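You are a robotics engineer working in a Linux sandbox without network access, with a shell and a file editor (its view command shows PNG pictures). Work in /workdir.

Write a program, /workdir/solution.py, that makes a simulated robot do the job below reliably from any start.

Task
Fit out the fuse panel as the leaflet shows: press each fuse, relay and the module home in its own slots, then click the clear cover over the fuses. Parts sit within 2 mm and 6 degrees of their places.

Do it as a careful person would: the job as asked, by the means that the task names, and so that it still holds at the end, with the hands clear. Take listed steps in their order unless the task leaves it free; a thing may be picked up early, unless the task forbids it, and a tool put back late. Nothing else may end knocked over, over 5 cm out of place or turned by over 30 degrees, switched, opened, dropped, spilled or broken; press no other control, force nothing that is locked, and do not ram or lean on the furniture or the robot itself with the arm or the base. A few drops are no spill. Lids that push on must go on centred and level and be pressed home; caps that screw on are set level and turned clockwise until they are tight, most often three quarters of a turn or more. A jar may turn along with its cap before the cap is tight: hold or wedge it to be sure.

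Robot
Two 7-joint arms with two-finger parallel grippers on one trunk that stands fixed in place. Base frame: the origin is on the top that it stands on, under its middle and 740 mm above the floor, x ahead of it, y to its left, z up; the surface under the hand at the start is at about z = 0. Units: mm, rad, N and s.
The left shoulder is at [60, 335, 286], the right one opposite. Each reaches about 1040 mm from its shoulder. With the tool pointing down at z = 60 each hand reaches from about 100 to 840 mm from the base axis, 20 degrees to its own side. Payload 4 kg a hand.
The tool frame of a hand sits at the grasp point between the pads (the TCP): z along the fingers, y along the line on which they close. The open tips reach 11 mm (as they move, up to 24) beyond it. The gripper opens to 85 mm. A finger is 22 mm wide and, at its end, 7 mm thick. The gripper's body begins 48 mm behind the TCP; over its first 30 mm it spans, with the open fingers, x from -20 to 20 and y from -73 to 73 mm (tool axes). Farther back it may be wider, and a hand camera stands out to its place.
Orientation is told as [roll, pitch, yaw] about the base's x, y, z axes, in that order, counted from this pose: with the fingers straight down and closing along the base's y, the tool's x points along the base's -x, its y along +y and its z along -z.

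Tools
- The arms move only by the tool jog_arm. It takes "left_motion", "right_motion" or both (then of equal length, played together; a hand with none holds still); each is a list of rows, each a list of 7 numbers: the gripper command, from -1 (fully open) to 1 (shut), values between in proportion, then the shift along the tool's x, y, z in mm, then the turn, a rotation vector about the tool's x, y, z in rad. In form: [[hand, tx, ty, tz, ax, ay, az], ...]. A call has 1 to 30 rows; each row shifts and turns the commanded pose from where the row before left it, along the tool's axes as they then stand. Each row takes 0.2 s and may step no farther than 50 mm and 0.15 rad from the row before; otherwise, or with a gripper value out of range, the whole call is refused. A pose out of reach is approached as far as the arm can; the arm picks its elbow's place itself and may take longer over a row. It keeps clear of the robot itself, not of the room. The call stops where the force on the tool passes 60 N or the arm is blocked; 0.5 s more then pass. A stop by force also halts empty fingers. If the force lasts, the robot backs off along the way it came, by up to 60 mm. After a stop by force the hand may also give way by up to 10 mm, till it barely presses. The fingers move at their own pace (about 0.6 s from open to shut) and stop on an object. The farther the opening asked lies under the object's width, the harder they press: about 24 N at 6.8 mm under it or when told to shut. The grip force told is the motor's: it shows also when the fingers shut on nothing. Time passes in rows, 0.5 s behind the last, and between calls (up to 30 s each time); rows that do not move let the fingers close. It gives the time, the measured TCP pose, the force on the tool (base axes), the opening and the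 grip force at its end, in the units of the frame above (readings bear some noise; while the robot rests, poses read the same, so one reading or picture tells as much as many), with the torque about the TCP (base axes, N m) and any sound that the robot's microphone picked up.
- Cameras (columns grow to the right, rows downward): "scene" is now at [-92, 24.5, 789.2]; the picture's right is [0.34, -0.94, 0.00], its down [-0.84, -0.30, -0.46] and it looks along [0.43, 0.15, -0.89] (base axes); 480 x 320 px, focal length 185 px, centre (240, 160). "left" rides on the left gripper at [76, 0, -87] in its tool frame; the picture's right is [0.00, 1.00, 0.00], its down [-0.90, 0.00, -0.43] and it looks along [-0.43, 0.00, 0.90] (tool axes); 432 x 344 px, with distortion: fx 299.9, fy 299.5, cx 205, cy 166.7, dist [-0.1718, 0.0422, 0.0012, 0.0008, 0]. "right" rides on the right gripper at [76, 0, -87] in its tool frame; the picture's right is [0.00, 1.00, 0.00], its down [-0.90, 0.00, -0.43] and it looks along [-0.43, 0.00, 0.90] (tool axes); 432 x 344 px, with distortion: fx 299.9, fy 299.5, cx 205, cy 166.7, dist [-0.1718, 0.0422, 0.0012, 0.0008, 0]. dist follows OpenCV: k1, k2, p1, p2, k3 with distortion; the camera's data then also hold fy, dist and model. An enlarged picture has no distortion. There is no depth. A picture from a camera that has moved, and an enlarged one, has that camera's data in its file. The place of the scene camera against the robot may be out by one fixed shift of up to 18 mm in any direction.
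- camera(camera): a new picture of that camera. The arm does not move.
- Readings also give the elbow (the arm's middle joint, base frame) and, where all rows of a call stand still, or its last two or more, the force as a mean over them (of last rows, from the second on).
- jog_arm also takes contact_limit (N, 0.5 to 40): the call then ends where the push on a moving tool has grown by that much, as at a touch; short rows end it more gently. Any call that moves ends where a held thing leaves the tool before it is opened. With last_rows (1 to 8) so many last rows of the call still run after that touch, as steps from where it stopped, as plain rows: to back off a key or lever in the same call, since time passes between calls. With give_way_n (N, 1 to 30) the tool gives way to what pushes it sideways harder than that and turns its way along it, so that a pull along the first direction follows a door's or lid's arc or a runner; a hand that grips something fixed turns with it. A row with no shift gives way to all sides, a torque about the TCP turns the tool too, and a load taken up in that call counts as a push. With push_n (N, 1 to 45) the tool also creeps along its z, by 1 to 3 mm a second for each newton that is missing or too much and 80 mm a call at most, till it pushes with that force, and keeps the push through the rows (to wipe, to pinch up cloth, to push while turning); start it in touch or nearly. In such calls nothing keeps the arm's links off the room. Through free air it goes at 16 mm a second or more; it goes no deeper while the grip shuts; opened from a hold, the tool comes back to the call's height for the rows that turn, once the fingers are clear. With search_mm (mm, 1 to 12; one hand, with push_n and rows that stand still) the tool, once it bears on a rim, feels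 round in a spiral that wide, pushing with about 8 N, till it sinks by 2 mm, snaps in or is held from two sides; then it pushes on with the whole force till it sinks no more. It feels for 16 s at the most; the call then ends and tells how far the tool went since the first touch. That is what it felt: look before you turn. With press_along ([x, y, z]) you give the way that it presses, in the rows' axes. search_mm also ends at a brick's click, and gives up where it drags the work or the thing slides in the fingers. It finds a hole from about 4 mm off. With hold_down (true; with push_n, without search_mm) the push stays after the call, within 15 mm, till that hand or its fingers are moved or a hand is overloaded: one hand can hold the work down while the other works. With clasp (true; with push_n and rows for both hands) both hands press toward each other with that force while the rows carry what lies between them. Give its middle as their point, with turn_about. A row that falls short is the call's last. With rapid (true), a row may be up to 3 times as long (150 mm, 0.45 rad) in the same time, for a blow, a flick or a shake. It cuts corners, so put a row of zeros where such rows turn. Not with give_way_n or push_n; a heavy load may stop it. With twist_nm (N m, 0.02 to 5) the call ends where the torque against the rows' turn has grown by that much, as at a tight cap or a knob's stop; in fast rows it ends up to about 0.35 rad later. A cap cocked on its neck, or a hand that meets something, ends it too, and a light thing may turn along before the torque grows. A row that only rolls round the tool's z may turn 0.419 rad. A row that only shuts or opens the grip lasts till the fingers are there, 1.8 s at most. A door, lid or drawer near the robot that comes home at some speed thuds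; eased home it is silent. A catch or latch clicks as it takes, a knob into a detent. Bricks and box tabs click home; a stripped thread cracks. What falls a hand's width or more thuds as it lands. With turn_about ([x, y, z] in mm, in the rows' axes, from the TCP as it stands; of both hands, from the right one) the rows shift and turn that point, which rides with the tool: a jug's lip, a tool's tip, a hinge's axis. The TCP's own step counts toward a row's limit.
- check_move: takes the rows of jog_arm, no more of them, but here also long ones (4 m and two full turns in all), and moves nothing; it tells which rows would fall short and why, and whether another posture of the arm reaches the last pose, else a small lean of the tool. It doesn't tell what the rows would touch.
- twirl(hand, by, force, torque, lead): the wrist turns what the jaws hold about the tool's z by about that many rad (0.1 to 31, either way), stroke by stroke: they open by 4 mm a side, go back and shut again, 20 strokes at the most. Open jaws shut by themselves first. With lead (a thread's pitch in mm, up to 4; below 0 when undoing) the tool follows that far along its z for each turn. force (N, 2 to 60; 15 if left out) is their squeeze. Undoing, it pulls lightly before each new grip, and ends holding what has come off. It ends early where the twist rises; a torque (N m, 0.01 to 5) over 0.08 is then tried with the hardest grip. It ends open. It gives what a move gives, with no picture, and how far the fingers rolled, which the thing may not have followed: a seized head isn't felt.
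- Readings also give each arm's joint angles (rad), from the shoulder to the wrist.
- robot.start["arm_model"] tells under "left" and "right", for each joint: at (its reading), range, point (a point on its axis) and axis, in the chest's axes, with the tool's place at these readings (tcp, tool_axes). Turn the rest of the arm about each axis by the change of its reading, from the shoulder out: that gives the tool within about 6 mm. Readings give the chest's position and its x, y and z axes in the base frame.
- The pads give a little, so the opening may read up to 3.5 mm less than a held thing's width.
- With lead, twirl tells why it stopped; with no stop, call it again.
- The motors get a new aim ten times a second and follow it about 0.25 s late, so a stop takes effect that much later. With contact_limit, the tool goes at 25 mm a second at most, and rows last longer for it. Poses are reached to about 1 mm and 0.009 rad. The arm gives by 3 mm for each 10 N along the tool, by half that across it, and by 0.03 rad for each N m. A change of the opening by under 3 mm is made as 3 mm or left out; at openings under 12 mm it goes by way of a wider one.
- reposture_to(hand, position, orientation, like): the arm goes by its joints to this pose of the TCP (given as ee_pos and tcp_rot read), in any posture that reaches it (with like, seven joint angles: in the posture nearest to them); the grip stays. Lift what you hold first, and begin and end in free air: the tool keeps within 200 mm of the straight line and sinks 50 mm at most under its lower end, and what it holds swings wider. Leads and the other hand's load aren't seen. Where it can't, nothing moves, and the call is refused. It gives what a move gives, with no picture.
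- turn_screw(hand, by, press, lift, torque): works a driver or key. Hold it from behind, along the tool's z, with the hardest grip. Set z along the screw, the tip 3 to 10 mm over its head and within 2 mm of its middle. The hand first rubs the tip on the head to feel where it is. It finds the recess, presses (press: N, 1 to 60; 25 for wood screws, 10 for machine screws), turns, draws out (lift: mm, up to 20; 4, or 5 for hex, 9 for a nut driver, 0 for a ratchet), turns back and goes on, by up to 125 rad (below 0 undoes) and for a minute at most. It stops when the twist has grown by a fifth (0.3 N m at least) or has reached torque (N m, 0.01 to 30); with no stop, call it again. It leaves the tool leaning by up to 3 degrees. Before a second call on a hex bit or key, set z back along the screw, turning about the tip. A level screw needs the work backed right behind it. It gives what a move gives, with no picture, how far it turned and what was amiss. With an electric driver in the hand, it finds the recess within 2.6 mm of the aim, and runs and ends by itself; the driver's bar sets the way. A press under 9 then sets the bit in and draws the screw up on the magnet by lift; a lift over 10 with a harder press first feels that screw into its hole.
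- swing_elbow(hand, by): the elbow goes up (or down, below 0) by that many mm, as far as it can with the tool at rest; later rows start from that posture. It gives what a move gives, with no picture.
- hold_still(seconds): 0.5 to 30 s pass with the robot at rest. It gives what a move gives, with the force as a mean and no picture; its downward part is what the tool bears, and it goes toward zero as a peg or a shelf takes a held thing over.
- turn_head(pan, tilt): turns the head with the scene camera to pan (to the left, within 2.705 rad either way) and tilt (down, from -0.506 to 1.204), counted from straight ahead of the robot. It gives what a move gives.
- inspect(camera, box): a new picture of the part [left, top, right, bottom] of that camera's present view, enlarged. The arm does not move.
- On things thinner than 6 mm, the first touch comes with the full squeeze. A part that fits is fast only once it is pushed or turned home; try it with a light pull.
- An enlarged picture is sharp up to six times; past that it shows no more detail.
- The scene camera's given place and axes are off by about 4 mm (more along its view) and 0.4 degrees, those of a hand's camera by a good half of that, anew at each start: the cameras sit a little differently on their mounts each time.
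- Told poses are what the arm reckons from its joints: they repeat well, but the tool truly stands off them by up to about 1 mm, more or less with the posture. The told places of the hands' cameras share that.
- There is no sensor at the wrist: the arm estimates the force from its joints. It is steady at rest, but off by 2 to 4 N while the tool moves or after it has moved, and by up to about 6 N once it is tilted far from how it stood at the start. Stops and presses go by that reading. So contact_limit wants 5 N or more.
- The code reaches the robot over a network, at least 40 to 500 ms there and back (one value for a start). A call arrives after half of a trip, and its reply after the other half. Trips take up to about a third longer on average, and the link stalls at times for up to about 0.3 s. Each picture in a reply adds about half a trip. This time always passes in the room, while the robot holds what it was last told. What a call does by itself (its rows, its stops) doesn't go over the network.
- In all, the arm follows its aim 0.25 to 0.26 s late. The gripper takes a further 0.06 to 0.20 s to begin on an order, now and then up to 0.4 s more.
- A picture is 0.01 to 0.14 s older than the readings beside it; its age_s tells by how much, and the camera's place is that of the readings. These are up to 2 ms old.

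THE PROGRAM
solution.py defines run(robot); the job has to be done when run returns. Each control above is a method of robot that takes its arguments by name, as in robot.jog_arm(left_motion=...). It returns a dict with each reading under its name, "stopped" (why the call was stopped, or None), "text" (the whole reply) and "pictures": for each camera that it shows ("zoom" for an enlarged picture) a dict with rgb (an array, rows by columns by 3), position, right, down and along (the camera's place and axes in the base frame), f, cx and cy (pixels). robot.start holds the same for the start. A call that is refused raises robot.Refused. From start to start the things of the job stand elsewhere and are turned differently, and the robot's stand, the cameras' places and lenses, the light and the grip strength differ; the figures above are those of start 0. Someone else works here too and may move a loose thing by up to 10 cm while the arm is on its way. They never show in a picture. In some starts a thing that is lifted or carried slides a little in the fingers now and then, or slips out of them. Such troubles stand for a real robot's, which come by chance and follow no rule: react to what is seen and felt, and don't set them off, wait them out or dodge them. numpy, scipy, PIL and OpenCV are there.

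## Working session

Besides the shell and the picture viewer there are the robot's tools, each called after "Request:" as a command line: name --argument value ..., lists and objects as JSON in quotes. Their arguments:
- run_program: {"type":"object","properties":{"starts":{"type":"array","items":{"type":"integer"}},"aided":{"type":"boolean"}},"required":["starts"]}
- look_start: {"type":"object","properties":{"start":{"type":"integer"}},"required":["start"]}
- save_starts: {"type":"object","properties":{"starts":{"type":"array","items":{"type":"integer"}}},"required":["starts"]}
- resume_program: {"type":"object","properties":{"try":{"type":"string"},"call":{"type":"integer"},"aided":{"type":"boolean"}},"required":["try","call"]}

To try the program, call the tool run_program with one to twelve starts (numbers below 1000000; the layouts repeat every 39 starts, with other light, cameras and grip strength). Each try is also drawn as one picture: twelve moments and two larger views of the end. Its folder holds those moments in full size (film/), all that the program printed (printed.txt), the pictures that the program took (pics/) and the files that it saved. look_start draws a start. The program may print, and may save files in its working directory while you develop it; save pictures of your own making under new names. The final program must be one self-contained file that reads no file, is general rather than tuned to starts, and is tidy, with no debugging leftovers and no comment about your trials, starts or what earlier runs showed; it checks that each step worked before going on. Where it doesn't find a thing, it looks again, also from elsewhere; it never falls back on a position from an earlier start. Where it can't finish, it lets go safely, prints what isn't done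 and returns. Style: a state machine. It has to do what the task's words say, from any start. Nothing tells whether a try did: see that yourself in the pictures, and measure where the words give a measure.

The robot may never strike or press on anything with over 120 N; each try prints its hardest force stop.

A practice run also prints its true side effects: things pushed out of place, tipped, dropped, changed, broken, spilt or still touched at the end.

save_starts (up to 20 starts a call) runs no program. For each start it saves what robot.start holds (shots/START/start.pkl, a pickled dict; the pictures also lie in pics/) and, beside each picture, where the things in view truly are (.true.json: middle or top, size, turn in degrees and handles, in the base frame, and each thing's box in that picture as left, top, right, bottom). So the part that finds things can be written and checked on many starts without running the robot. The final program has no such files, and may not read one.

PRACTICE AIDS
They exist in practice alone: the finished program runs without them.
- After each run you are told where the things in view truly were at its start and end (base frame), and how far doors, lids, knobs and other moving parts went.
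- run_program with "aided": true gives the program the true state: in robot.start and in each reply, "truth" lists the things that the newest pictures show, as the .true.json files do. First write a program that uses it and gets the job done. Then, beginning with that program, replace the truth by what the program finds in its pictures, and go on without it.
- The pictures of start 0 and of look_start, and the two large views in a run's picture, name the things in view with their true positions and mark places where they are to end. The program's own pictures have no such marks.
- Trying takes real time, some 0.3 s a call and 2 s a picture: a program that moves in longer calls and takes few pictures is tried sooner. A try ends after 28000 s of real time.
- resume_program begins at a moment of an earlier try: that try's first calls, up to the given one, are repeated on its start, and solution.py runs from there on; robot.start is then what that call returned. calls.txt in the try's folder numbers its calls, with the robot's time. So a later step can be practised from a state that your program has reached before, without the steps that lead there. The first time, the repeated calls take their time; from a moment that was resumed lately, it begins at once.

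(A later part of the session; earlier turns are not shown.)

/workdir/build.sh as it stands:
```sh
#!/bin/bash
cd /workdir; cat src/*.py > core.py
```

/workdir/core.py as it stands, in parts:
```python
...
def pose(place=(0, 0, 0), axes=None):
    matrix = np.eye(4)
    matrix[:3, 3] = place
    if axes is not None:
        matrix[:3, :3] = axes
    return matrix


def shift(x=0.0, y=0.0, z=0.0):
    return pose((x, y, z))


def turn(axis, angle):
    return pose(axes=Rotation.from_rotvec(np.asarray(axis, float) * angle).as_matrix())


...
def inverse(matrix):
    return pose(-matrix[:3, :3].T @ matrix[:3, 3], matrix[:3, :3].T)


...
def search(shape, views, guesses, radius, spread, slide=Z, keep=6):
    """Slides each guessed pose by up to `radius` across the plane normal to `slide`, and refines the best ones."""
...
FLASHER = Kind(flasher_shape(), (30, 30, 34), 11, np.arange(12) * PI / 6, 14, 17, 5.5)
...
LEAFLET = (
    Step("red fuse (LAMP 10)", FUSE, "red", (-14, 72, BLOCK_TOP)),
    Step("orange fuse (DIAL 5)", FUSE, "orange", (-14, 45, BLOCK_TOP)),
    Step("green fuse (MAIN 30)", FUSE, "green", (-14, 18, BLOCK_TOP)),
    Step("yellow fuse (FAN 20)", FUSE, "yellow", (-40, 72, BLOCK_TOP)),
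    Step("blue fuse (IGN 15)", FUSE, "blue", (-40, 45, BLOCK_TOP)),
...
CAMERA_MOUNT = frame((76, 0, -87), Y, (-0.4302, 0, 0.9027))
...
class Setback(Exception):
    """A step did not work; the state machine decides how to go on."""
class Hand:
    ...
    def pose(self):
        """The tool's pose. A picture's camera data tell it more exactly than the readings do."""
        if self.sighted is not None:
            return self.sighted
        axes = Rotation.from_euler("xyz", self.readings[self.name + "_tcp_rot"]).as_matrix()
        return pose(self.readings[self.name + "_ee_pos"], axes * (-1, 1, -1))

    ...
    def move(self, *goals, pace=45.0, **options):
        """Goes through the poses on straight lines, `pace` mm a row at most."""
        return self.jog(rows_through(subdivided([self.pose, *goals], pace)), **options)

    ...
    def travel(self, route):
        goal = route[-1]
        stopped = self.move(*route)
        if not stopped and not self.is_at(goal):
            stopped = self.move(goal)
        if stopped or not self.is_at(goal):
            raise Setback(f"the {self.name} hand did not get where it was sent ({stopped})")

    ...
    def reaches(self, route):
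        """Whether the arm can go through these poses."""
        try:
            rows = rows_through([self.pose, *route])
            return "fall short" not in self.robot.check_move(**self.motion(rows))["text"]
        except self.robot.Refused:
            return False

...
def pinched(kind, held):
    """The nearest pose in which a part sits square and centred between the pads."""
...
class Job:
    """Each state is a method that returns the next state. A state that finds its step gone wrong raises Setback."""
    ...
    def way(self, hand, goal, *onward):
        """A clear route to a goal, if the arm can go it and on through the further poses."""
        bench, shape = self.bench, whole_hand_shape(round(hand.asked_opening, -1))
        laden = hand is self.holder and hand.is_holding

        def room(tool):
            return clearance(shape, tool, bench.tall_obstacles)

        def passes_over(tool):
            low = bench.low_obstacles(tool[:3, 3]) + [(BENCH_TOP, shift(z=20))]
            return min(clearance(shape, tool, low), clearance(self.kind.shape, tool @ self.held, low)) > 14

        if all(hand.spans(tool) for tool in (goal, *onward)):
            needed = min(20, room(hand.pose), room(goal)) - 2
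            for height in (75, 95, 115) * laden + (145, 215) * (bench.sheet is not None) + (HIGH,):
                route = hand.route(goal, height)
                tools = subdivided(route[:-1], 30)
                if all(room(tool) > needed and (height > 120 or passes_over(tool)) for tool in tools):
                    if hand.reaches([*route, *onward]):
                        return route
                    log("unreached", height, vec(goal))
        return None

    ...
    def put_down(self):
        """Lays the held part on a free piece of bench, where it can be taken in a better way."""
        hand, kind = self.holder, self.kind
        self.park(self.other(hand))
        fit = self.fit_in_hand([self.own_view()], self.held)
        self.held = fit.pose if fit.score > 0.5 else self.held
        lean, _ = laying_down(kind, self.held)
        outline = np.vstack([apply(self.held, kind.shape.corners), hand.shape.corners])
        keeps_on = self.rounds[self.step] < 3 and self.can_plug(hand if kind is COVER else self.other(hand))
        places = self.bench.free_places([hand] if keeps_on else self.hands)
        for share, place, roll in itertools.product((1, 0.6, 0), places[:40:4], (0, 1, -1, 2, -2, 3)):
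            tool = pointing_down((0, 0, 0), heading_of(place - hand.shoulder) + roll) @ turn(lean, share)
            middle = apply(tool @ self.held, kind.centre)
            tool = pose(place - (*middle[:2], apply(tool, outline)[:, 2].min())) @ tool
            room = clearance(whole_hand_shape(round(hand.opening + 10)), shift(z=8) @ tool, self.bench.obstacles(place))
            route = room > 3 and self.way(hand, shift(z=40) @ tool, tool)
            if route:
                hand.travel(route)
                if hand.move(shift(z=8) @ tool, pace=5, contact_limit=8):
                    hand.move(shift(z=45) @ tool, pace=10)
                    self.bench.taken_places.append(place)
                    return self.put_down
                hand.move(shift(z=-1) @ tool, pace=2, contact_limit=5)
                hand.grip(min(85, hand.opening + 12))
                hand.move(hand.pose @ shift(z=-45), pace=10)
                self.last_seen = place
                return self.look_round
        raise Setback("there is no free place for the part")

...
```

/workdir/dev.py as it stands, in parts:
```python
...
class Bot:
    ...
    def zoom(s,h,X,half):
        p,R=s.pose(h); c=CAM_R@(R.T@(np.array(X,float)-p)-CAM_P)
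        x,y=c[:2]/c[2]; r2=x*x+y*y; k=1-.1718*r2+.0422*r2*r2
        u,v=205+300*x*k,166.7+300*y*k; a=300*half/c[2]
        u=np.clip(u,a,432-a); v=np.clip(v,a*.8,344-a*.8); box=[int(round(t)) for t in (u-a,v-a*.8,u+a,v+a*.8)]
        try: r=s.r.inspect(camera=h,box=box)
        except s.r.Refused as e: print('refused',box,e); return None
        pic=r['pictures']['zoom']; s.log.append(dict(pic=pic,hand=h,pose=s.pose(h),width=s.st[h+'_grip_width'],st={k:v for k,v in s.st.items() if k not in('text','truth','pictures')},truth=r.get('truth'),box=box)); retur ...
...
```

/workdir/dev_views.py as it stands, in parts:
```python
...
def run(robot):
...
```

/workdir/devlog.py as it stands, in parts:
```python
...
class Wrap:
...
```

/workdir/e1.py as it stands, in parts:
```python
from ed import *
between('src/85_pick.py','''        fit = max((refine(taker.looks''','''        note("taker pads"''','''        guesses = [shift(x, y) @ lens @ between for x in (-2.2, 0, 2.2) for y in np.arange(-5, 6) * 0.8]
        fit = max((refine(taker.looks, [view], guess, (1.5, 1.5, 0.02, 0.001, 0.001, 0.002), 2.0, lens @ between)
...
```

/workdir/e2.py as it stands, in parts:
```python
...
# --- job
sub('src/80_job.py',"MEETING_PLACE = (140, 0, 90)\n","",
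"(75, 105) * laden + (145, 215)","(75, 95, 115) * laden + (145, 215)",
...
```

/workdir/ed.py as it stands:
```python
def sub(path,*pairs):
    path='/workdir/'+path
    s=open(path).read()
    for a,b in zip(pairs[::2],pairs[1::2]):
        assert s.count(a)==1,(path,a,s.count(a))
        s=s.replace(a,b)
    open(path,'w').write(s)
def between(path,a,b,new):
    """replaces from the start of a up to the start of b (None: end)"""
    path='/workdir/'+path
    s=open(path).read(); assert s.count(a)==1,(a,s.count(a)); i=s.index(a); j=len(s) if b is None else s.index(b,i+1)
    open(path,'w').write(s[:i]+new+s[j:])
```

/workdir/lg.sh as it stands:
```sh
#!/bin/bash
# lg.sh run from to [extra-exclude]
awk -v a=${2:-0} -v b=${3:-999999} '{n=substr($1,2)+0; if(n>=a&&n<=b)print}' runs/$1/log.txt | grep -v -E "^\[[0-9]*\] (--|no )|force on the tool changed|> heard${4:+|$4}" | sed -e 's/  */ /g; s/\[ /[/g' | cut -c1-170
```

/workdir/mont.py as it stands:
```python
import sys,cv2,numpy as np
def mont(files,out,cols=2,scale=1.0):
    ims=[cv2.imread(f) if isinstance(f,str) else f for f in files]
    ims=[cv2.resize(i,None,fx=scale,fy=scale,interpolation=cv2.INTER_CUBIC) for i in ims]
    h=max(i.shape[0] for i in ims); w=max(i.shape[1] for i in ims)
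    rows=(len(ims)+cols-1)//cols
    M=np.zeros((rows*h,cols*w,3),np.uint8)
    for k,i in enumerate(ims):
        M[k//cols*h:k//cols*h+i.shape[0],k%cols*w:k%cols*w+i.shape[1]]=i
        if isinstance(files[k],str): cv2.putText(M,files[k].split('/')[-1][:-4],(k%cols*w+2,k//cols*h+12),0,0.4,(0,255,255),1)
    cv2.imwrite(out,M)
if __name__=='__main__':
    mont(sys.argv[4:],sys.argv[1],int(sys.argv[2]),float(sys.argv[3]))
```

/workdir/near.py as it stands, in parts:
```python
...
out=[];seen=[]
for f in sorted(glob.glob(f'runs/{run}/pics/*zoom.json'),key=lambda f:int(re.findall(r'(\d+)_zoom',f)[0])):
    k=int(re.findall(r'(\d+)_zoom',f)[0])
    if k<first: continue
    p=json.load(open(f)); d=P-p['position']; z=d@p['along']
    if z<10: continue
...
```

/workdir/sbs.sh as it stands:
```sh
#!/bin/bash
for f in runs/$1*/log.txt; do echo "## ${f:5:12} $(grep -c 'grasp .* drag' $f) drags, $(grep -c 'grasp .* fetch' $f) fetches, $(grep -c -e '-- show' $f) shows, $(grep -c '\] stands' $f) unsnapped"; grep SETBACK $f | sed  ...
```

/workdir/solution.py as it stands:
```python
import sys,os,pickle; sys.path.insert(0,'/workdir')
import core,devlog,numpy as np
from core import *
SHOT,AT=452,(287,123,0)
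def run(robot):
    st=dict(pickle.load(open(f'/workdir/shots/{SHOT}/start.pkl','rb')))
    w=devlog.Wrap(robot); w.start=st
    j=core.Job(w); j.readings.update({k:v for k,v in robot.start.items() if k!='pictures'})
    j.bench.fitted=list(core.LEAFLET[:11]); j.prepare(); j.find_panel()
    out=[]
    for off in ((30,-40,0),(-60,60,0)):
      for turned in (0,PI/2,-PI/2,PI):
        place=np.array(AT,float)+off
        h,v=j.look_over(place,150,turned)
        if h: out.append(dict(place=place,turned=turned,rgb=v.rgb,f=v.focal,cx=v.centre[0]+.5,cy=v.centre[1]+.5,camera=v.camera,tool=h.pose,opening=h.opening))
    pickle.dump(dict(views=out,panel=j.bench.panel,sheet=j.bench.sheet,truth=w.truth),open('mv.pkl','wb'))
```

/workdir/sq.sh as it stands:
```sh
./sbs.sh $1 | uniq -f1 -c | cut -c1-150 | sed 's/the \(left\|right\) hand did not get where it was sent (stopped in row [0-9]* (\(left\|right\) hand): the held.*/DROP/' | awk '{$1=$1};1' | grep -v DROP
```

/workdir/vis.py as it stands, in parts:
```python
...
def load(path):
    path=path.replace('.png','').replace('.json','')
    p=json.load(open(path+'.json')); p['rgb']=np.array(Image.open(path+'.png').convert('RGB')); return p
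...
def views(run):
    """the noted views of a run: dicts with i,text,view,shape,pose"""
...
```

```bash
cd /workdir && ./sq.sh 060_start448 | head -30; ./lg.sh 060_start448 0 1090 "push|off |touch|pressed|taker|giver|own|held|rolls|panel #|meet|taken|FOUND" | head -90; grep -n "scene panel\|sheet\|panel #" runs/063_start448/log.txt | head -8 | cut -c1-150
```

```text
1 ## 060_start448 0 drags, 7 fetches, 4 shows, 0 unsnapped
1 [603] ignition module hand_over the part has turned in the fingers
1 [854] flasher relay pick the part did not come up with the hand
4 [924] flasher relay put_down the left hand did not get where it was sent (None)
1 [988] flasher relay hand_over the part can't be made out in the fingers
1 [1183] fuse cover pick the fingers did not shut on the part
9 [1408] fuse cover make_room there is no way to take the part
1 [3673] fuse cover pick the part is no longer there
2 [3892] fuse cover make_room there is no way to take the part
1 [4425] fuse cover pick the part is no longer there
1 [4852] fuse cover seek the part is nowhere to be seen
28 [5064] fuse cover make_room there is no way to take the part
[7] left [0.28 0.26 -5.93 -0.01 -0.04 0. ]
[15] right [0.5 -0.45 -0.6 0. -0.05 0.02]
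[20] sheet #1 s=0.74 k=0.00 [506.73 149.2 6.19 -0.31 0.35 -0.13]
[81] ===== red fuse (LAMP 10)
[82] unreached 145 [109.42 191.07 94.22 62.07 166.27 -1.89]
[83] unreached 215 [109.42 191.07 94.22 62.07 166.27 -1.89]
[84] unreached 320 [109.42 191.07 94.22 62.07 166.27 -1.89]
[85] grasp right fetch 5.37 18.3 30.3 0.9
[88] above #26 s=0.90 k=0.83 [1.2 -0.49 0.29 -0.18 0.85 -0.08]
[93] width 19.1 [0.9 0.5 0.5] 26.5 [0.29 0.15 0.58] [1.62 0.84 0.26 1.59 -0.24 0.76 -1.98]
[108] ===== red fuse (LAMP 10)
[109] grasp right offer 1 18.3 30.3 0.4
[112] above #31 s=0.88 k=0.84 [0.5 1.11 -0.82 0.26 -1.31 0.31]
[117] width 18.5 [0.1 0.5 -0.8] 27.3 [-0.1 0.97 -0.55] [1.62 0.76 0.35 1.82 -0.43 0.63 -2.76]
[154] ===== orange fuse (DIAL 5)
[155] grasp left offer 1 18.3 30.3 0.28
[158] above #43 s=0.87 k=0.87 [-1.64 -0.02 -1.53 -0.07 2.34 0.05]
[163] width 18.5 [-1.8 -2.7 4.6] 26.6 [-0.12 -2.55 -0.73] [0.6 0.63 0.54 2.29 -0.92 0.41 -1.64]
[200] ===== green fuse (MAIN 30)
[204] grasp left offer 1 18.3 30.3 0.4
[207] above #55 s=0.89 k=0.88 [0.05 0.34 1.33 -0.13 -1.67 -1.82]
[212] width 18.5 [0.5 -0.6 2.8] 26.6 [0.73 0.14 -0.84] [0.46 0.65 -0.12 2.1 0.19 0.43 0.7 ]
[249] ===== yellow fuse (FAN 20)
[252] grasp left fetch 6.27 18.3 25.3 0.61
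[255] above #67 s=0.89 k=0.85 [-0.37 0.99 0.07 -0.26 0.59 -0.35]
[260] width 19.1 [0.7 1.8 1. ] 27.4 [0.29 -0.14 -1.1 ] [-0.2 0.62 0.09 2.27 0.01 0.52 0.21]
[275] ===== yellow fuse (FAN 20)
[276] grasp left offer 1 18.3 30.3 0.32
[279] above #72 s=0.86 k=0.85 [-1.67 1.13 -0.86 -0.04 0.82 0.46]
[284] width 18.5 [2.1 -2.1 3. ] 26.9 [0.26 -0.29 -0.55] [-0.08 0.66 -0.46 2.21 0.77 0.4 2.4 ]
[322] ===== blue fuse (IGN 15)
[325] untwist right [0.45 0.21 1.46 1.68 -0.2 1.44 0.34]
[326] untwisted [-0.14 0.08 0.68 1.66 -0.05 1.42 0.13]
[327] grasp left offer 1 18.3 30.3 0.28
[330] above #84 s=0.89 k=0.88 [-1.2 -0.08 -0.85 0.26 0.76 0.41]
[335] width 18.5 [0.8 0.6 2.2] 27.4 [-0.48 0.5 -0.98] [0.67 0.76 0.15 1.77 -0.23 0.62 -1.87]
[372] ===== purple fuse (TAIL 3)
[376] grasp left fetch 5.37 18.3 30.3 0.7
[379] above #96 s=0.84 k=0.75 [-0.83 0.58 1.48 -0. -7.81 -0.05]
[384] width 19.1 [3.6 -1.1 0.5] 26.7 [0.1 0.19 -0.7 ] [1.35 0.96 0.22 1.54 -0.01 1.25 -2.83]
[399] ===== purple fuse (TAIL 3)
[400] grasp left offer 1 18.3 30.3 0.32
[403] above #101 s=0.88 k=0.87 [-1.38 0.95 -1.32 0.07 0.31 0.25]
[408] width 18.5 [-0.8 -2.7 1.6] 26.4 [0.56 0.61 -0.58] [-0.38 0.85 -0.94 2.22 1.24 0.7 1.95]
[446] ===== black relay (START)
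[449] untwist right [0.44 0.17 1.41 1.68 -0.17 1.43 0.29]
[450] untwisted [-0.14 0.08 0.68 1.67 -0.05 1.41 0.12]
[451] grasp left offer 1 28.0 40.0 0.32
[454] above #113 s=0.76 k=0.68 [1.11 1.39 1.05 0.74 0.03 0.29]
[459] width 27.9 [1.1 0.3 0.1] 26.8 [-0.06 -0.4 -0.29] [0.26 0.69 -0.23 1.98 0.3 0.5 -1.1 ]
[496] ===== blue relay (BEAM)
[497] grasp right offer 1 28.0 40.0 0.32
[500] above #125 s=0.81 k=0.73 [0.32 2.63 2.06 -0.37 -0.12 -0.12]
[505] width 27.9 [-1. 0.5 2. ] 26.3 [-0.34 1.1 0.16] [1.63 0.65 0.27 2.05 -0.33 0.47 0.02]
[542] ===== black relay (HORN)
[543] grasp left offer 1 28.0 40.0 0.32
[546] above #137 s=0.78 k=0.70 [-1.8 0.54 0.4 -1.14 0.59 0.61]
[551] width 27.9 [0. 0.7 2.7] 26.7 [0.09 0.51 -0.72] [0.14 0.81 -0.7 1.95 0.79 0.69 1.58]
[589] ===== ignition module
[590] grasp right offer 1 58.0 70.0 0.32
[593] above #149 s=0.75 k=0.57 [-4.21 -0.22 1.72 -0.16 1.61 0.78]
[598] width 58.1 [-0.7 1.8 -0.8] 26.9 [-0.5 -0.34 0.38] [0.53 0.67 0.1 2.03 -0.18 0.45 2.09]
[603] SETBACK ignition module hand_over the part has turned in the fingers
[615] ===== ignition module
[618] grasp left offer 1 58.0 70.0 0.32
[621] above #152 s=0.76 k=0.55 [-0.65 -0.74 -1.17 -0.35 -0.75 -0.13]
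[626] width 58.1 [0.2 0.4 0. ] 27.1 [-0.63 -0.36 -0.84] [0.48 0.66 -0.02 2.04 0.04 0.46 -2.45]
[689] ===== flasher relay
[690] grasp right offer 1.6 30.0 42.0 0.32
[693] above #170 s=0.73 k=0.82 [0.68 2.1 1.54 0.54 -0.09 -0.28]
[698] width 29.9 [-2.2 1.6 -0.5] 27.0 [-0.31 -0.56 -1.08] [0.89 0.73 0.28 1.86 -0.34 0.39 -0.01]
[703] ===== flasher relay
[780] untwist left [-1.83 0.52 -1.67 1.64 0.52 1.56 -0.56]
[781] untwisted [-1.25 0.1 -0.54 1.65 0.05 1.41 -0. ]
[816] grasp left plug 0 30.0 42.0 0.4
[819] above #198 s=0.75 k=0.63 [-0.15 -0.99 29.83 87.73 -157.04 0.05]
[823] ===== flasher relay
[824] grasp left fetch 8.6 30.0 42.0 0.47
[827] above #199 s=0.66 k=0.58 [0.9 -0. 0.73 0.4 -0.44 -0.2 ]
[832] width 29.9 [2.1 0.1 0.3] 27.0 [0.48 -0.66 -0.17] [0.38 0.97 -0.81 1.69 0.99 1.15 0.29]
[844] ===== flasher relay
[845] grasp left offer 1 30.0 42.0 0.4
[848] above #201 s=0.70 k=0.66 [-0.17 0.88 0.74 -0.08 -0.82 -0.56]
[853] width 30.4 [0.2 1.5 0.1] 26.6 [-0.43 0.28 -0.7 ] [-0.14 1. -1.11 2.05 1.19 0.95 1. ]
[854] SETBACK flasher relay pick the part did not come up with the hand
[942] ===== flasher relay
[949] grasp right offer 1 30.0 42.0 0.4
[952] above #203 s=0.74 k=0.58 [2.08 0.03 0.92 0.2 -1.02 -0.62]
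[953] ===== flasher relay
[956] grasp left offer 1.6 30.0 42.0 0.32
3:[17] scene panel #0 s=0.47 k=0.28 [279.68 139.81   0.68  -0.01  -0.05  -0.43]
4:[19] sheet #1 s=0.74 k=0.00 [506.44 149.2    6.39  -0.35   0.33  -0.15]
5:[22] panel #2 s=0.34 k=0.22 [274.81 137.5    2.5    0.05   0.01   0.04]
8:[27] scene panel #3 s=0.13 k=0.04 [ 196.3  -552.23    0.14   -0.01   -0.     -0.15]
9:[29] scene panel #4 s=0.27 k=0.25 [ 295.53 -530.      0.75    0.03   -0.12    0.58]
10:[33] scene panel #5 s=0.48 k=0.28 [279.63 139.85  -0.08  -0.03  -0.03  -0.41]
11:[35] sheet #6 s=0.76 k=0.00 [507.55 149.01   5.33  -0.28   0.34  -0.03]
12:[38] panel #7 s=0.33 k=0.22 [275.45 137.97   2.43   0.06   0.01  -0.05]
```

View /workdir/runs/063_start448/film.png

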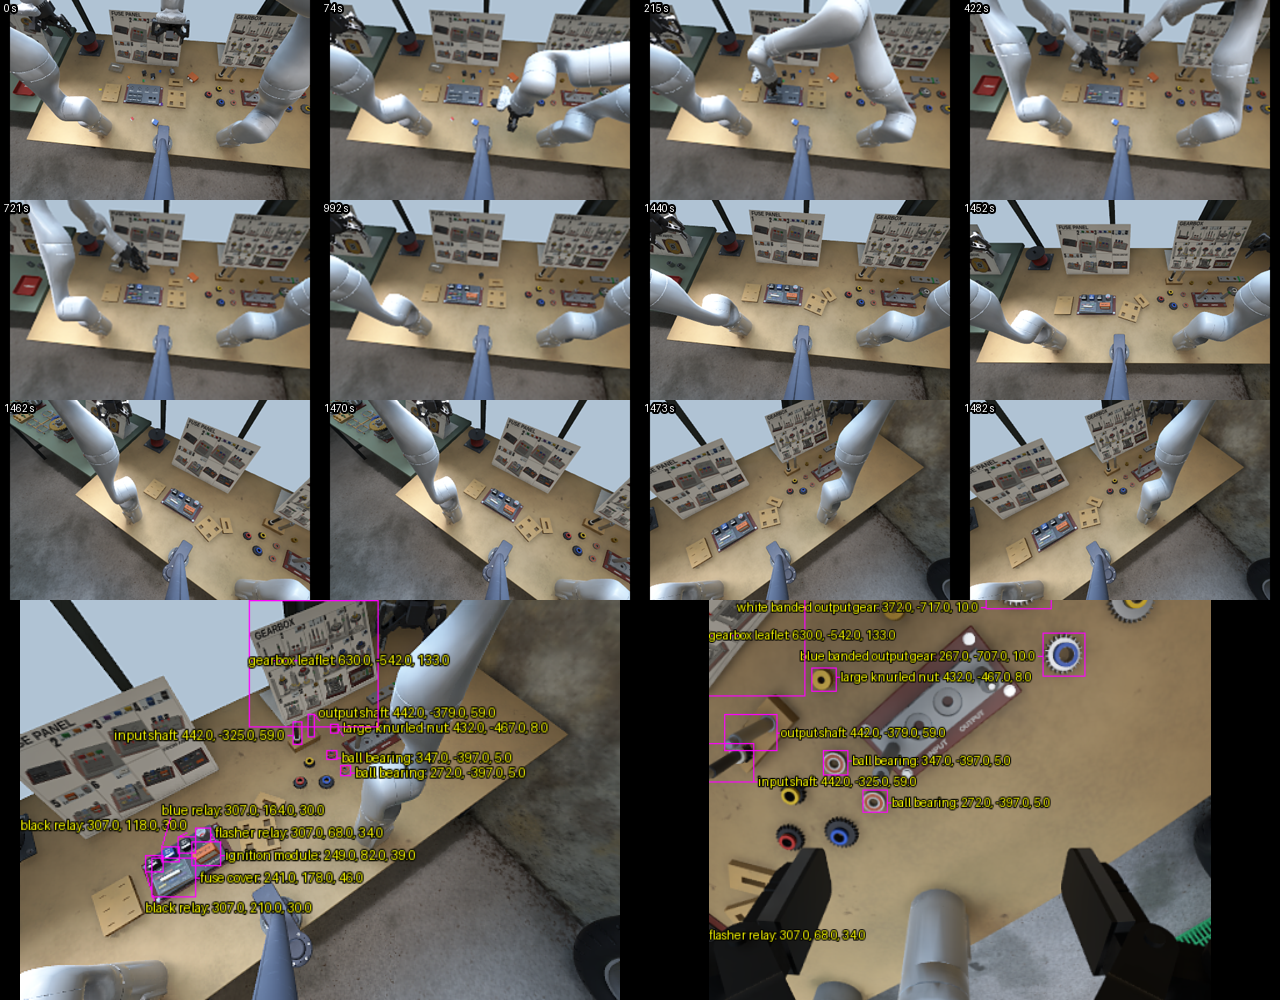

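```bash
cd /workdir && awk '{n=substr($1,2)+0; if(n>=689&&n<=1000)print}' runs/060_start448/log.txt | grep -v -E "\] no " | sed -e 's/  */ /g; s/\[ /[/g' | cut -c1-230 | head -120; sed -n 854,945p runs/060_start448/calls.txt | awk '{printf "%s:%s ",$1,$4}' | sed 's/check_move/c/g; s/jog_arm/J/g'
```

```text
[689] pressed 0.78 ['snap']
[689] -- choose
[689] ===== flasher relay
[689] -- approach
[690] grasp right offer 1.6 30.0 42.0 0.32
[691] -- pick
[693] above #170 s=0.73 k=0.82 [0.68 2.1 1.54 0.54 -0.09 -0.28]
[698] width 29.9 [-2.2 1.6 -0.5] 27.0 [-0.31 -0.56 -1.08] [0.89 0.73 0.28 1.86 -0.34 0.39 -0.01]
[699] -- hand_over
[701] > stopped in row 7 (right hand): the held thing left the tool; the commanded pose is now the measured one
[701] SETBACK flasher relay hand_over the right hand did not get where it was sent (stopped in row 7 (right hand): the held thing left the tool; the commanded pose is now the measured one)
[701] -- recover
[703] -- choose
[703] ===== flasher relay
[703] -- seek
[780] untwist left [-1.83 0.52 -1.67 1.64 0.52 1.56 -0.56]
[781] untwisted [-1.25 0.1 -0.54 1.65 0.05 1.41 -0. ]
[813] FOUND flasher grey [210. 0.16 51. ] p=0.36 [409. 44. 21.] #197 s=0.55 k=0.00 [409.24 43.4 3.71 -0.08 -1.42 -168.43]
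[813] -- approach
[816] grasp left plug 0 30.0 42.0 0.4
[817] -- pick
[819] above #198 s=0.75 k=0.63 [-0.15 -0.99 29.83 87.73 -157.04 0.05]
[820] -- look_round
[823] -- choose
[823] ===== flasher relay
[823] -- approach
[824] grasp left fetch 8.6 30.0 42.0 0.47
[825] -- pick
[827] above #199 s=0.66 k=0.58 [0.9 -0. 0.73 0.4 -0.44 -0.2 ]
[832] width 29.9 [2.1 0.1 0.3] 27.0 [0.48 -0.66 -0.17] [0.38 0.97 -0.81 1.69 0.99 1.15 0.29]
[833] -- put_down
[840] -- look_round
[844] FOUND flasher grey [218.82 0.09 96.5 ] p=0.17 [397. 131. 15.] #200 s=0.72 k=0.62 [381.49 123.68 14.76 -17.32 90.2 26.13]
[844] -- choose
[844] ===== flasher relay
[844] -- approach
[845] grasp left offer 1 30.0 42.0 0.4
[846] -- pick
[848] above #201 s=0.70 k=0.66 [-0.17 0.88 0.74 -0.08 -0.82 -0.56]
[853] width 30.4 [0.2 1.5 0.1] 26.6 [-0.43 0.28 -0.7 ] [-0.14 1. -1.11 2.05 1.19 0.95 1. ]
[854] > stopped in row 6 (left hand): the held thing left the tool; the commanded pose is now the measured one
[854] SETBACK flasher relay pick the part did not come up with the hand
[854] -- recover
[855] -- put_down
[859] > stopped in row 3 (left hand): the force on the tool changed by as much as was asked; the commanded pose now lies on the row's line, as far along as the tool got
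[860] -- put_down
[864] > stopped in row 4 (left hand): the force on the tool changed by as much as was asked; the commanded pose now lies on the row's line, as far along as the tool got
[865] -- put_down
[869] > stopped in row 4 (left hand): the force on the tool changed by as much as was asked; the commanded pose now lies on the row's line, as far along as the tool got
[870] -- put_down
[874] > stopped in row 4 (left hand): the force on the tool changed by as much as was asked; the commanded pose now lies on the row's line, as far along as the tool got
[875] -- put_down
[879] > stopped in row 4 (left hand): the force on the tool changed by as much as was asked; the commanded pose now lies on the row's line, as far along as the tool got
[880] -- put_down
[884] > stopped in row 3 (left hand): the force on the tool changed by as much as was asked; the commanded pose now lies on the row's line, as far along as the tool got
[885] -- put_down
[889] > stopped in row 3 (left hand): the force on the tool changed by as much as was asked; the commanded pose now lies on the row's line, as far along as the tool got
[890] -- put_down
[894] > stopped in row 3 (left hand): the force on the tool changed by as much as was asked; the commanded pose now lies on the row's line, as far along as the tool got
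[895] -- put_down
[899] > stopped in row 4 (left hand): the force on the tool changed by as much as was asked; the commanded pose now lies on the row's line, as far along as the tool got
[900] -- put_down
[904] > stopped in row 3 (left hand): the force on the tool changed by as much as was asked; the commanded pose now lies on the row's line, as far along as the tool got
[905] -- put_down
[909] > stopped in row 3 (left hand): the force on the tool changed by as much as was asked; the commanded pose now lies on the row's line, as far along as the tool got
[910] -- put_down
[914] > stopped in row 3 (left hand): the force on the tool changed by as much as was asked; the commanded pose now lies on the row's line, as far along as the tool got
[915] -- put_down
[919] > stopped in row 3 (left hand): the force on the tool changed by as much as was asked; the commanded pose now lies on the row's line, as far along as the tool got
[920] -- put_down
[924] SETBACK flasher relay put_down the left hand did not get where it was sent (None)
[924] -- recover
[925] -- put_down
[929] SETBACK flasher relay put_down the left hand did not get where it was sent (None)
[929] -- recover
[930] -- put_down
[934] SETBACK flasher relay put_down the left hand did not get where it was sent (None)
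[934] -- recover
[935] -- put_down
[939] SETBACK flasher relay put_down the left hand did not get where it was sent (None)
[939] -- recover
[940] > stopped in row 2 (left hand): the force on the tool changed by as much as was asked; the commanded pose now lies on the row's line, as far along as the tool got
[942] -- choose
[942] ===== flasher relay
[942] -- seek
[946] FOUND flasher grey [212.9 0.13 121.5 ] p=0.17 [170. 5. 15.] #202 s=0.78 k=0.66 [152.75 6.81 14.69 -10.1 90.68 -20.1 ]
[946] -- approach
[949] grasp right offer 1 30.0 42.0 0.4
[950] -- pick
[952] above #203 s=0.74 k=0.58 [2.08 0.03 0.92 0.2 -1.02 -0.62]
[953] -- choose
[953] ===== flasher relay
[953] -- approach
[956] grasp left offer 1.6 30.0 42.0 0.32
[958] -- pick
[960] above #204 s=0.72 k=0.79 [-0.46 1.61 1.11 0.11 0.55 1.11]
[965] width 30.4 [-0.3 -0.1 1.2] 27.0 [-0.81 -0.38 0.24] [0.54 0.84 -0.86 2.1 0.74 0.65 1.39]
[966] -- hand_over
[968] > stopped in row 12 (left hand): the held thing left the tool; the commanded pose is now the measured one
[968] SETBACK flasher relay hand_over the left hand did not get where it was sent (stopped in row 12 (left hand): the held thing left the tool; the commanded pose is now the measured one)
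[968] -- recover
[970] -- choose
[970] ===== flasher relay
[970] -- seek
[974] FOUND flasher grey [212.31 0.12 107. ] p=0.23 [288. -6. 19.] #205 s=0.74 k=0.63 [303.84 -6.49 15.11 12.77 -90.34 -22.69]
[975] -- approach
[976] grasp left offer 1 30.0 42.0 0.4
[977] -- pick
[979] above #207 s=0.79 k=0.73 [-3.85 0.69 0.71 -0.25 -0.06 -105.51]
[984] width 30.8 [0.8 -0.7 6. ] 27.1 [-0.03 0.5 -2.6 ] [0.84 0.67 -0.14 1.96 0.16 0.53 -0.96]
[985] -- hand_over
[988] rolls [0.3 0.18 0.13 0.27 0.21 0.18 0.19 0.24 0.2 0.31 0.2 0.21]
[988] held left grey [212.31 0.15 88. ] #208 s=0.28 k=0.31 [1.29 -1.63 1.95 -0. 0.88 -90.91]
[988] SETBACK flasher relay hand_over the part can't be made out in the fingers
[988] -- recover
[989] -- put_down
[994] > stopped in row 5 (left hand): the force on the tool changed by as much as was asked; the commanded pose now lies on the row's line, as far along as the tool got
[996] -- look_round
[1000] FOUND flasher grey [217.5 0.09 89. ] p=0.20 [345. -41. 16.] #209 s=0.68 k=0.45 [353.09 -54.51 13.01 -88.1 65.28 101.59]
[1000] -- choose
854:J 855:J 856:inspect 857:c 858:J 859:J 860:J 861:inspect 862:c 863:J 864:J 865:J 866:inspect 867:c 868:J 869:J 870:J 871:inspect 872:c 873:J 874:J 875:J 876:inspect 877:c 878:J 879:J 880:J 881:inspect 882:c 883:J 884:J 885:J 886:inspect 887:c 888:J 889:J 890:J 891:inspect 892:c 893:J 894:J 895:J 896:inspect 897:c 898:J 899:J 900:J 901:inspect 902:c 903:J 904:J 905:J 906:inspect 907:c 908:J 909:J 910:J 911:inspect 912:c 913:J 914:J 915:J 916:inspect 917:c 918:J 919:J 920:J 921:inspect 922:c 923:J 924:J 925:J 926:inspect 927:c 928:J 929:J 930:J 931:inspect 932:c 933:J 934:J 935:J 936:inspect 937:c 938:J 939:J 940:J 941:J 942:J 943:c 944:J 945:inspect 
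```

```bash
cd /workdir && python - <<'E'
import json,glob,re
# map inspect calls to zoom pictures by order
calls=[l.split() for l in open('runs/060_start448/calls.txt')]
ins=[int(c[0]) for c in calls if c[3]=='inspect']
F=sorted(glob.glob('runs/060_start448/pics/*zoom.png'),key=lambda f:int(re.findall(r'(\d+)_zoom',f)[0]))
print(len(ins),len(F))
m=dict(zip(ins,F))
import subprocess
sel=[848,856,861,866,881,901,921,936,945]
for s in sel:
    p=json.load(open(m[s].replace('png','json'))); print(s,m[s],[round(x) for x in p['position']],[round(x,2) for x in p['along']])
subprocess.run(['python','mont.py','v/a.png','3','1']+[m[s] for s in sel])
E
```

```text
4511 4511
848 runs/060_start448/pics/905_zoom.png [319, 91, 156] [0.37, 0.19, -0.91]
856 runs/060_start448/pics/913_zoom.png [318, 93, 188] [0.39, 0.19, -0.9]
861 runs/060_start448/pics/918_zoom.png [480, 95, 163] [-0.37, 0.21, -0.9]
866 runs/060_start448/pics/923_zoom.png [456, -235, 163] [-0.24, 0.35, -0.9]
881 runs/060_start448/pics/938_zoom.png [505, -125, 162] [-0.3, 0.31, -0.9]
901 runs/060_start448/pics/959_zoom.png [434, 43, 163] [-0.33, 0.26, -0.91]
921 runs/060_start448/pics/979_zoom.png [414, -196, 163] [-0.24, 0.36, -0.9]
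936 runs/060_start448/pics/994_zoom.png [117, 0, 174] [0.42, -0.01, -0.91]
945 runs/060_start448/pics/1003_zoom.png [237, -120, 286] [-0.15, 0.4, -0.9]
```

View /workdir/v/a.png

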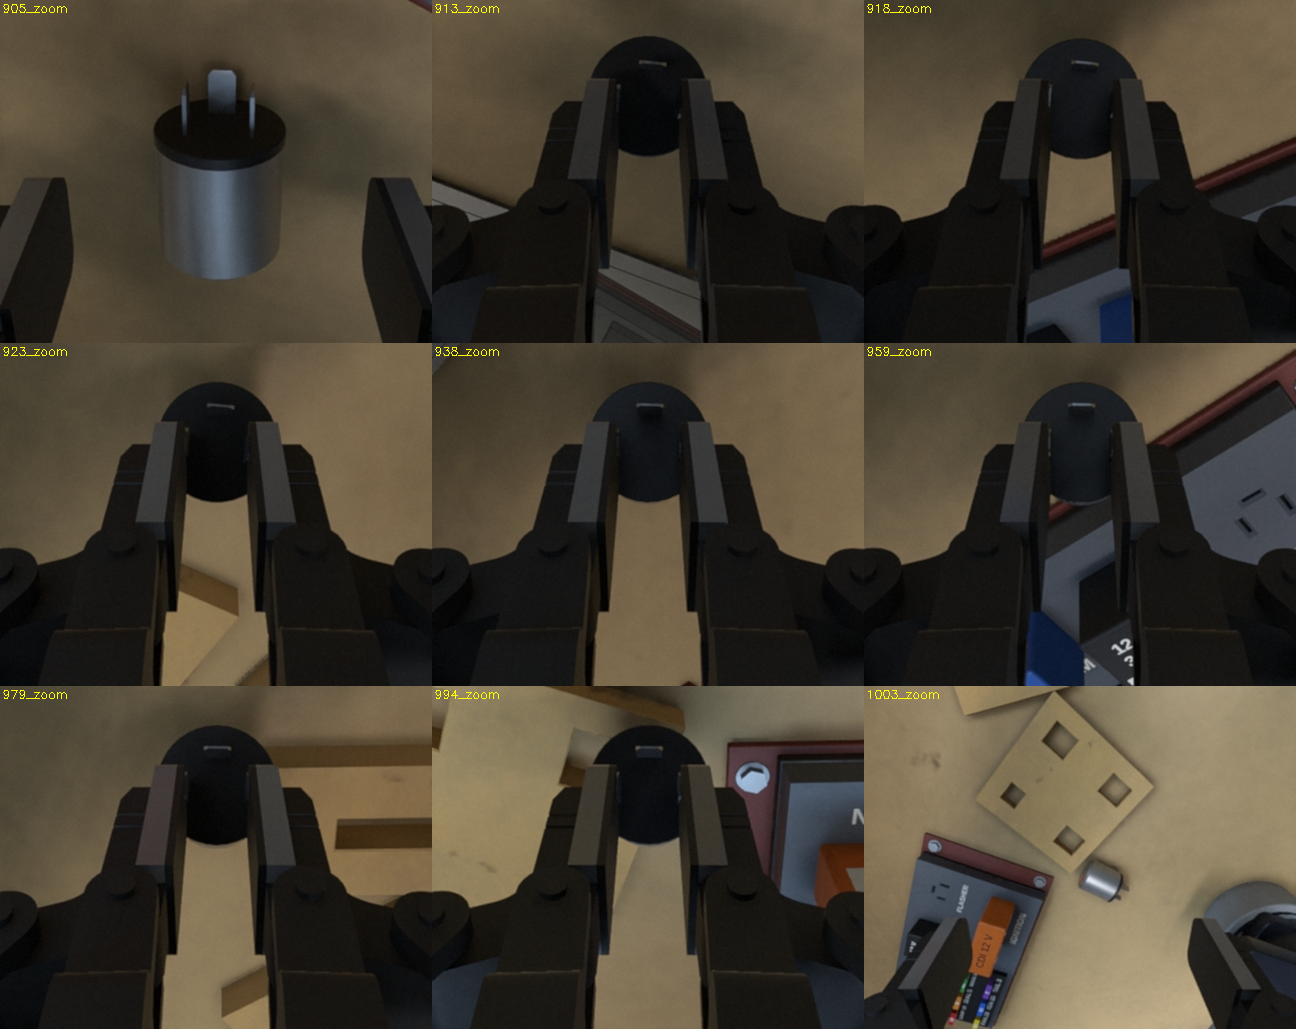

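```bash
cd /workdir && python - <<'E'
from ed import sub
sub('src/85_pick.py',
'''        """Lays the held part on a free piece of bench, where it can be taken in a better way."""
        hand, kind = self.holder, self.kind
''','''        """Lays the held part on a free piece of bench, where it can be taken in a better way. After a setback it may
        hang far out of the fingers, so then it is lowered from higher up and let go wherever it touches."""
        hand, kind = self.holder, self.kind
        doubt = 1.5 * kind.radius * bool(self.setbacks_in_a_row)
''',
'''self.way(hand, shift(z=40) @ tool, tool)
            if route:
                hand.travel(route)
                if hand.move(shift(z=8) @ tool, pace=5, contact_limit=8):
                    hand.move(shift(z=45) @ tool, pace=10)
                    self.bench.taken_places.append(place)
                    return self.put_down
                hand.move(shift(z=-1) @ tool, pace=2, contact_limit=5)
''','''self.way(hand, shift(z=40 + doubt) @ tool, tool)
            if route:
                hand.travel(route)
                if not hand.move(shift(z=8) @ tool, pace=2.5, contact_limit=8):
                    hand.move(shift(z=-1) @ tool, pace=2, contact_limit=5)
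                elif not doubt:
                    self.bench.taken_places.append(place)
                    raise Setback("the part met something on its way down")
''')
sub('src/80_job.py',
'''        """A clear route to a goal, if the arm can go it and on through the further poses."""
''','''        """A clear route to a goal, if the arm can go it and on through the further poses. A part is carried low as
        long as it is sure to sit well in the fingers."""
''',
'''        laden = hand is self.holder and hand.is_holding
''','''        laden = hand is self.holder and hand.is_holding and not self.setbacks_in_a_row
''')
E
./build.sh
cat > warm.py <<'E'
"""a Job that takes mounts, panel and sheet from an earlier dev run's log"""
import re,pickle,numpy as np,core,devlog,vis
from core import *
def warm(robot,run,done):
    shot=run.split('start')[1]
    w=devlog.Wrap(robot); w.start=dict(pickle.load(open(f'/workdir/shots/{shot}/start.pkl','rb')))
    j=core.Job(w); j.readings.update({k:v for k,v in robot.start.items() if k!='pictures'})
    text=open(f'/workdir/runs/{run}/log.txt').read()
    for h in j.hands:
        v=np.array(re.search(r'\] %s \[(.*?)\]'%h.name,text).group(1).split(),float)
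        h.mount=CAMERA_MOUNT@pose(v[:3])@turn(np.radians(v[3:]),1)
    V=vis.views(run); first=lambda t:[o['pose'] for o in V if o['text']==t][0]
    j.bench.panel=first('panel'); j.bench.sheet=pose((first('panel')-first('scene panel'))[:3,3])@first('sheet')
    j.bench.fitted=[LEAFLET[i] for i in done]
    return w,j,V
def go(j,state):
    j.prepare=state; j.run()
E
cat > dev_hang.py <<'E'
import sys; sys.path.insert(0,'/workdir')
from warm import *
def run(robot):
    w,j,V=warm(robot,'060_start448',range(10))
    o=V[201]; grasp=o['camera']@inverse(j.left.mount)@shift(z=28+FLASHER.radius/3)
    j.step=LEAFLET[10]; j.rounds[j.step]=3; j.holder=j.left; j.left.asked_opening=0
    j.held=pinched(FLASHER,inverse(grasp)@o['pose']); j.setbacks_in_a_row=1; j.rounds[LEAFLET[11]]=99
    go(j,j.recover)
E
cp dev_hang.py solution.py
```

```text
(no output)
```

Request:
resume_program --try "060_start448" --call 854 --aided true

```text
start 448: the program ran to its end; ended at 4334 s after 2138 calls; force stops 0; side effects: none; picture: runs/065_start448/film.png
truly, at the start (base frame, mm): orange fuse middle [387.0, 252.0, 2.0], turned 45.0 degrees; green fuse middle [374.0, 150.0, 2.0], turned -173.0 degrees; yellow fuse middle [282.0, 409.0, 2.0], turned 93.0 degrees; blue fuse middle [455.0, 57.0, 2.0], turned -4.0 degrees; purple fuse middle [222.0, 21.0, 6.0], turned -175.0 degrees; black relay middle [401.0, 96.0, 14.0], turned -167.0 degrees; blue relay middle [109.0, 52.0, 14.0], turned 64.0 degrees; black relay middle [427.0, 155.0, 14.0], turned 22.0 degrees; flasher relay middle [453.0, -22.0, 15.0], turned 114.0 degrees; ignition module middle [418.0, -153.0, 12.0], turned 47.0 degrees; fuse cover middle [447.0, 342.0, 18.0], turned 81.0 degrees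; ignition holder middle [377.0, -52.0, 7.0], turned -90.0 degrees; relay holder middle [264.0, -62.0, 7.0], turned -90.0 degrees; fuse panel leaflet middle [597.0, 148.0, 133.0], turned -90.0 degrees; fuse holder middle [268.0, 333.0, 7.0], turned -90.0 degrees; red banded input gear middle [312.0, -252.0, 10.0], turned -90.0 degrees
truly, at the end (base frame, mm): orange fuse middle [260.0, 183.0, 32.0], turned 90.0 degrees; yellow fuse middle [234.0, 210.0, 32.0], turned 90.0 degrees; black relay middle [307.0, 118.0, 30.0], turned -90.0 degrees; blue relay middle [307.0, 164.0, 30.0], turned -91.0 degrees; black relay middle [307.0, 210.0, 30.0], turned -90.0 degrees; flasher relay middle [402.0, 127.0, 15.0], turned -177.0 degrees; ignition module middle [249.0, 82.0, 39.0], turned -90.0 degrees; fuse cover middle [447.0, 342.0, 18.0], turned 81.0 degrees; output shaft middle [442.0, -379.0, 59.0], turned -90.0 degrees; blue banded output gear middle [267.0, -707.0, 10.0], turned -90.0 degrees; large knurled nut middle [432.0, -467.0, 8.0], turned 180.0 degrees; white banded output gear middle [372.0, -717.0, 10.0], turned -90.0 degrees; ball bearing middle [272.0, -397.0, 5.0], turned -90.0 degrees; ball bearing middle [347.0, -397.0, 5.0], turned -90.0 degrees; input shaft middle [442.0, -325.0, 59.0], turned -90.0 degrees; bearing plate middle [462.0, -736.0, 6.0], turned -90.0 degrees
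Not done: flasher relay, fuse cover
```

```bash
cd /workdir; ./sq.sh 065_start448; head -40 runs/065_start448/log.txt | sed -e 's/  */ /g; s/\[ /[/g' | cut -c1-200; grep -E "flasher .*\[(39|40|41)[0-9]\. +1[123][0-9]\." runs/065_start448/log.txt | sed -e 's/  */ /g; s/\[ /[/g' | cut -c1-150 | head -30
```

```text
1 ## 065_start448 9 drags, 1 fetches, 3 shows, 0 unsnapped
3 [47] flasher relay plug the part sits badly in the fingers
1 [291] flasher relay plug the part sits badly in the fingers
2 [341] flasher relay plug the panel is not where it was
2 [439] flasher relay plug the part sits badly in the fingers
4 [564] flasher relay plug the part sits badly in the fingers
1 [765] flasher relay plug the panel is not where it was
3 [816] flasher relay plug the part sits badly in the fingers
1 [973] flasher relay pick the part did not come up with the hand
1 [1021] flasher relay plug the part sits badly in the fingers
1 [1067] flasher relay plug the panel is not where it was
1 [1119] flasher relay plug the part sits badly in the fingers
1 [1394] flasher relay plug the panel is not where it was
3 [1474] flasher relay plug the part sits badly in the fingers
1 [1663] flasher relay plug the right hand has no way to where it is needed
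1 [1713] flasher relay pick the part did not come up with the hand
3 [1794] flasher relay plug the part sits badly in the fingers
1 [1973] flasher relay plug the panel is not where it was
2 [2024] flasher relay plug the part sits badly in the fingers
1 [2122] flasher relay plug the panel is not where it was
[0] -- recover
[1] -- put_down
[5] > stopped in row 22 (left hand): the force on the tool changed by as much as was asked; the commanded pose now lies on the row's line, as far along as the tool got
[7] -- look_round
[11] FOUND flasher grey [210. 0.09 88. ] p=0.20 [423. 120. 15.] #0 s=0.63 k=0.59 [437.1 110.99 14.75 -108.06 16.43 99.78]
[12] FOUND cover grey [218.57 0.17 81. ] p=0.11 [306. 72. 47.] #1 s=0.55 k=0.25 [303.67 72.92 29.81 -5.74 8.38 -90.81]
[12] -- choose
[12] ===== flasher relay
[12] -- approach
[13] grasp left offer 1 30.0 42.0 0.4
[14] -- pick
[16] above #2 s=0.80 k=0.73 [0.73 -0.43 1.4 0.49 -0.36 -2.1 ]
[21] width 30.4 [1.3 -0.3 -0.2] 26.8 [-0.21 -0.18 0.44] [0.14 0.8 -0.59 1.89 0.7 0.68 -0.59]
[22] -- hand_over
[25] rolls [0.67 0.19 0.21 0.18 0.21 0.18 0.21 0.28 0.14 0.24 0.22 0.21]
[25] held left grey [210. 0.1 68. ] #3 s=0.77 k=0.67 [0.2 0.06 0.67 -0.74 -0.07 -1.62]
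[28] meet 0 [-0.5 0.91 -0.62 1.9 -0.43 0.84 -1.38] [0.58 0.81 0.23 1.7 -1.25 1.13 0.29]
[30] taker pads #4 s=0.42 k=0.00 [0.37 -0.22 -0.46 -0. -0. -0. ]
[30] giver pads #5 s=0.55 k=0.00 [-0.53 -0.52 0.6 -0. -0. 0.04]
[30] rolls [0.61 0.2 0.24 0.23 0.21 0.24 0.2 0.28 0.23 0.27 0.24 0.27]
[30] held left grey [216. 0.08 66. ] #6 s=0.45 k=0.61 [0.05 0.05 0.02 0.49 -0.27 -0.41]
[32] taken 17.0 29.9 [-1.6 -2.6 -1.7] [0. 1. 1.7]
[34] -- measure
[36] taker pads #7 s=0.75 k=0.00 [0.17 -0.7 -1.46 -0. 0.01 -0.01]
[36] rolls [0.67 0.23 0.21 0.13 0.12 0.16 0.19 0.32 0.16 0.3 0.27 0.19]
[36] held right grey [216.92 0.16 83. ] #8 s=0.65 k=0.67 [-0.44 0.57 -1.44 -1.45 0.03 1.15]
[36] own ref c=0.82 #9 s=0.74 k=0.00 [0.12 -0.38 -1.04 0.2 0.13 -0.23]
[39] -- plug
[42] own c=0.78/0.82 #10 s=0.73 k=0.00 [0. 0. 0. 0. 0. 0.]
[43] panel #11 s=0.76 k=0.00 [-1.35 -0. -0.08 0.03 0.02 0.07]
[45] own c=0.77/0.82 #12 s=0.74 k=0.00 [0. 0. 0. 0. 0. 0.]
[46] panel #13 s=0.77 k=0.00 [0. 0. 0.01 -0. -0. 0.06]
[47] SETBACK flasher relay plug the part sits badly in the fingers
[47] -- recover
[48] -- put_down
[56] -- look_round
[60] FOUND flasher grey [210. 0.1 82. ] p=0.21 [397. 126. 15.] #14 s=0.74 k=0.73 [407.24 136.13 11.28 89.75 -24.34 -46.06]
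[60] -- choose
[60] ===== flasher relay
[60] -- approach
[60] FOUND flasher grey [210. 0.1 82. ] p=0.21 [397. 126. 15.] #14 s=0.74 k=0.73 [407.24 136.13 11.28 89.75 -24.34 -46.06]
[253] FOUND flasher grey [210. 0.17 117. ] p=0.17 [390. 114. 15.] #67 s=0.71 k=0.69 [384.29 129.4 13.7 74. -78.33 97.8 ]
[304] FOUND flasher grey [214.29 0.09 75. ] p=0.25 [403. 122. 15.] #80 s=0.71 k=0.62 [412.16 133.38 11.19 -49.9 -104.16 113.28]
[354] FOUND flasher grey [212.31 0.14 94. ] p=0.20 [393. 125. 15.] #93 s=0.69 k=0.67 [398.86 139.03 11.35 90.88 38.26 -73.7 ]
[452] FOUND flasher grey [210. 0.11 91. ] p=0.26 [391. 130. 15.] #117 s=0.71 k=0.69 [398.43 142.78 11.1 38. -86.4 55.22]
[881] FOUND flasher grey [210. 0.08 76. ] p=0.24 [392. 138. 15.] #224 s=0.69 k=0.56 [401.34 149.66 10.76 46.08 -78.44 32.88]
[986] FOUND flasher grey [212.73 0.12 90. ] p=0.23 [399. 113. 15.] #247 s=0.76 k=0.76 [411.75 101.6 14.57 -24.35 -90.09 -42.11]
[1034] FOUND flasher grey [208.42 0.19 101. ] p=0.19 [390. 139. 15.] #260 s=0.78 k=0.71 [403.97 128.8 13.7 -83.9 -41.81 47.27]
[1080] FOUND flasher grey [207.27 0.12 93. ] p=0.14 [410. 124. 15.] #271 s=0.67 k=0.67 [406.74 139.73 12.09 68.87 65.22 -56.4 ]
[1407] FOUND flasher grey [205.71 0.09 80. ] p=0.23 [394. 130. 15.] #367 s=0.71 k=0.63 [404.54 140.29 10.95 42.16 -80.01 24.93]
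[1487] FOUND flasher grey [210. 0.11 90. ] p=0.24 [403. 125. 15.] #388 s=0.58 k=0.31 [410.65 137.22 10.86 -48.22 -109.31 119.41]
[1539] FOUND flasher grey [213.33 0.09 100. ] p=0.18 [404. 124. 15.] #401 s=0.66 k=0.66 [402.05 139.74 12.47 60.67 77.84 -72.66]
[1703] FOUND flasher grey [210.97 0.15 104. ] p=0.21 [404. 134. 15.] #427 s=0.76 k=0.72 [397.1 149.91 14.41 91.56 -31.68 62.5 ]
[1986] FOUND flasher grey [205.71 0.09 80. ] p=0.20 [392. 130. 15.] #494 s=0.62 k=0.35 [402.71 139.66 10.12 -27.1 -99.68 89.42]
[2037] FOUND flasher grey [210. 0.13 95. ] p=0.15 [416. 127. 15.] #507 s=0.59 k=0.39 [414.41 142.45 11.31 89.09 -11.48 13.98]
[2088] FOUND flasher grey [213.33 0.1 86. ] p=0.24 [398. 126. 15.] #520 s=0.58 k=0.35 [406.27 137.84 10.61 -19.25 -105.55 98.74]
[2135] FOUND flasher grey [206.25 0.16 101. ] p=0.19 [404. 120. 15.] #531 s=0.67 k=0.64 [401.82 136.08 12.35 79.21 -53.02 59.18]
```

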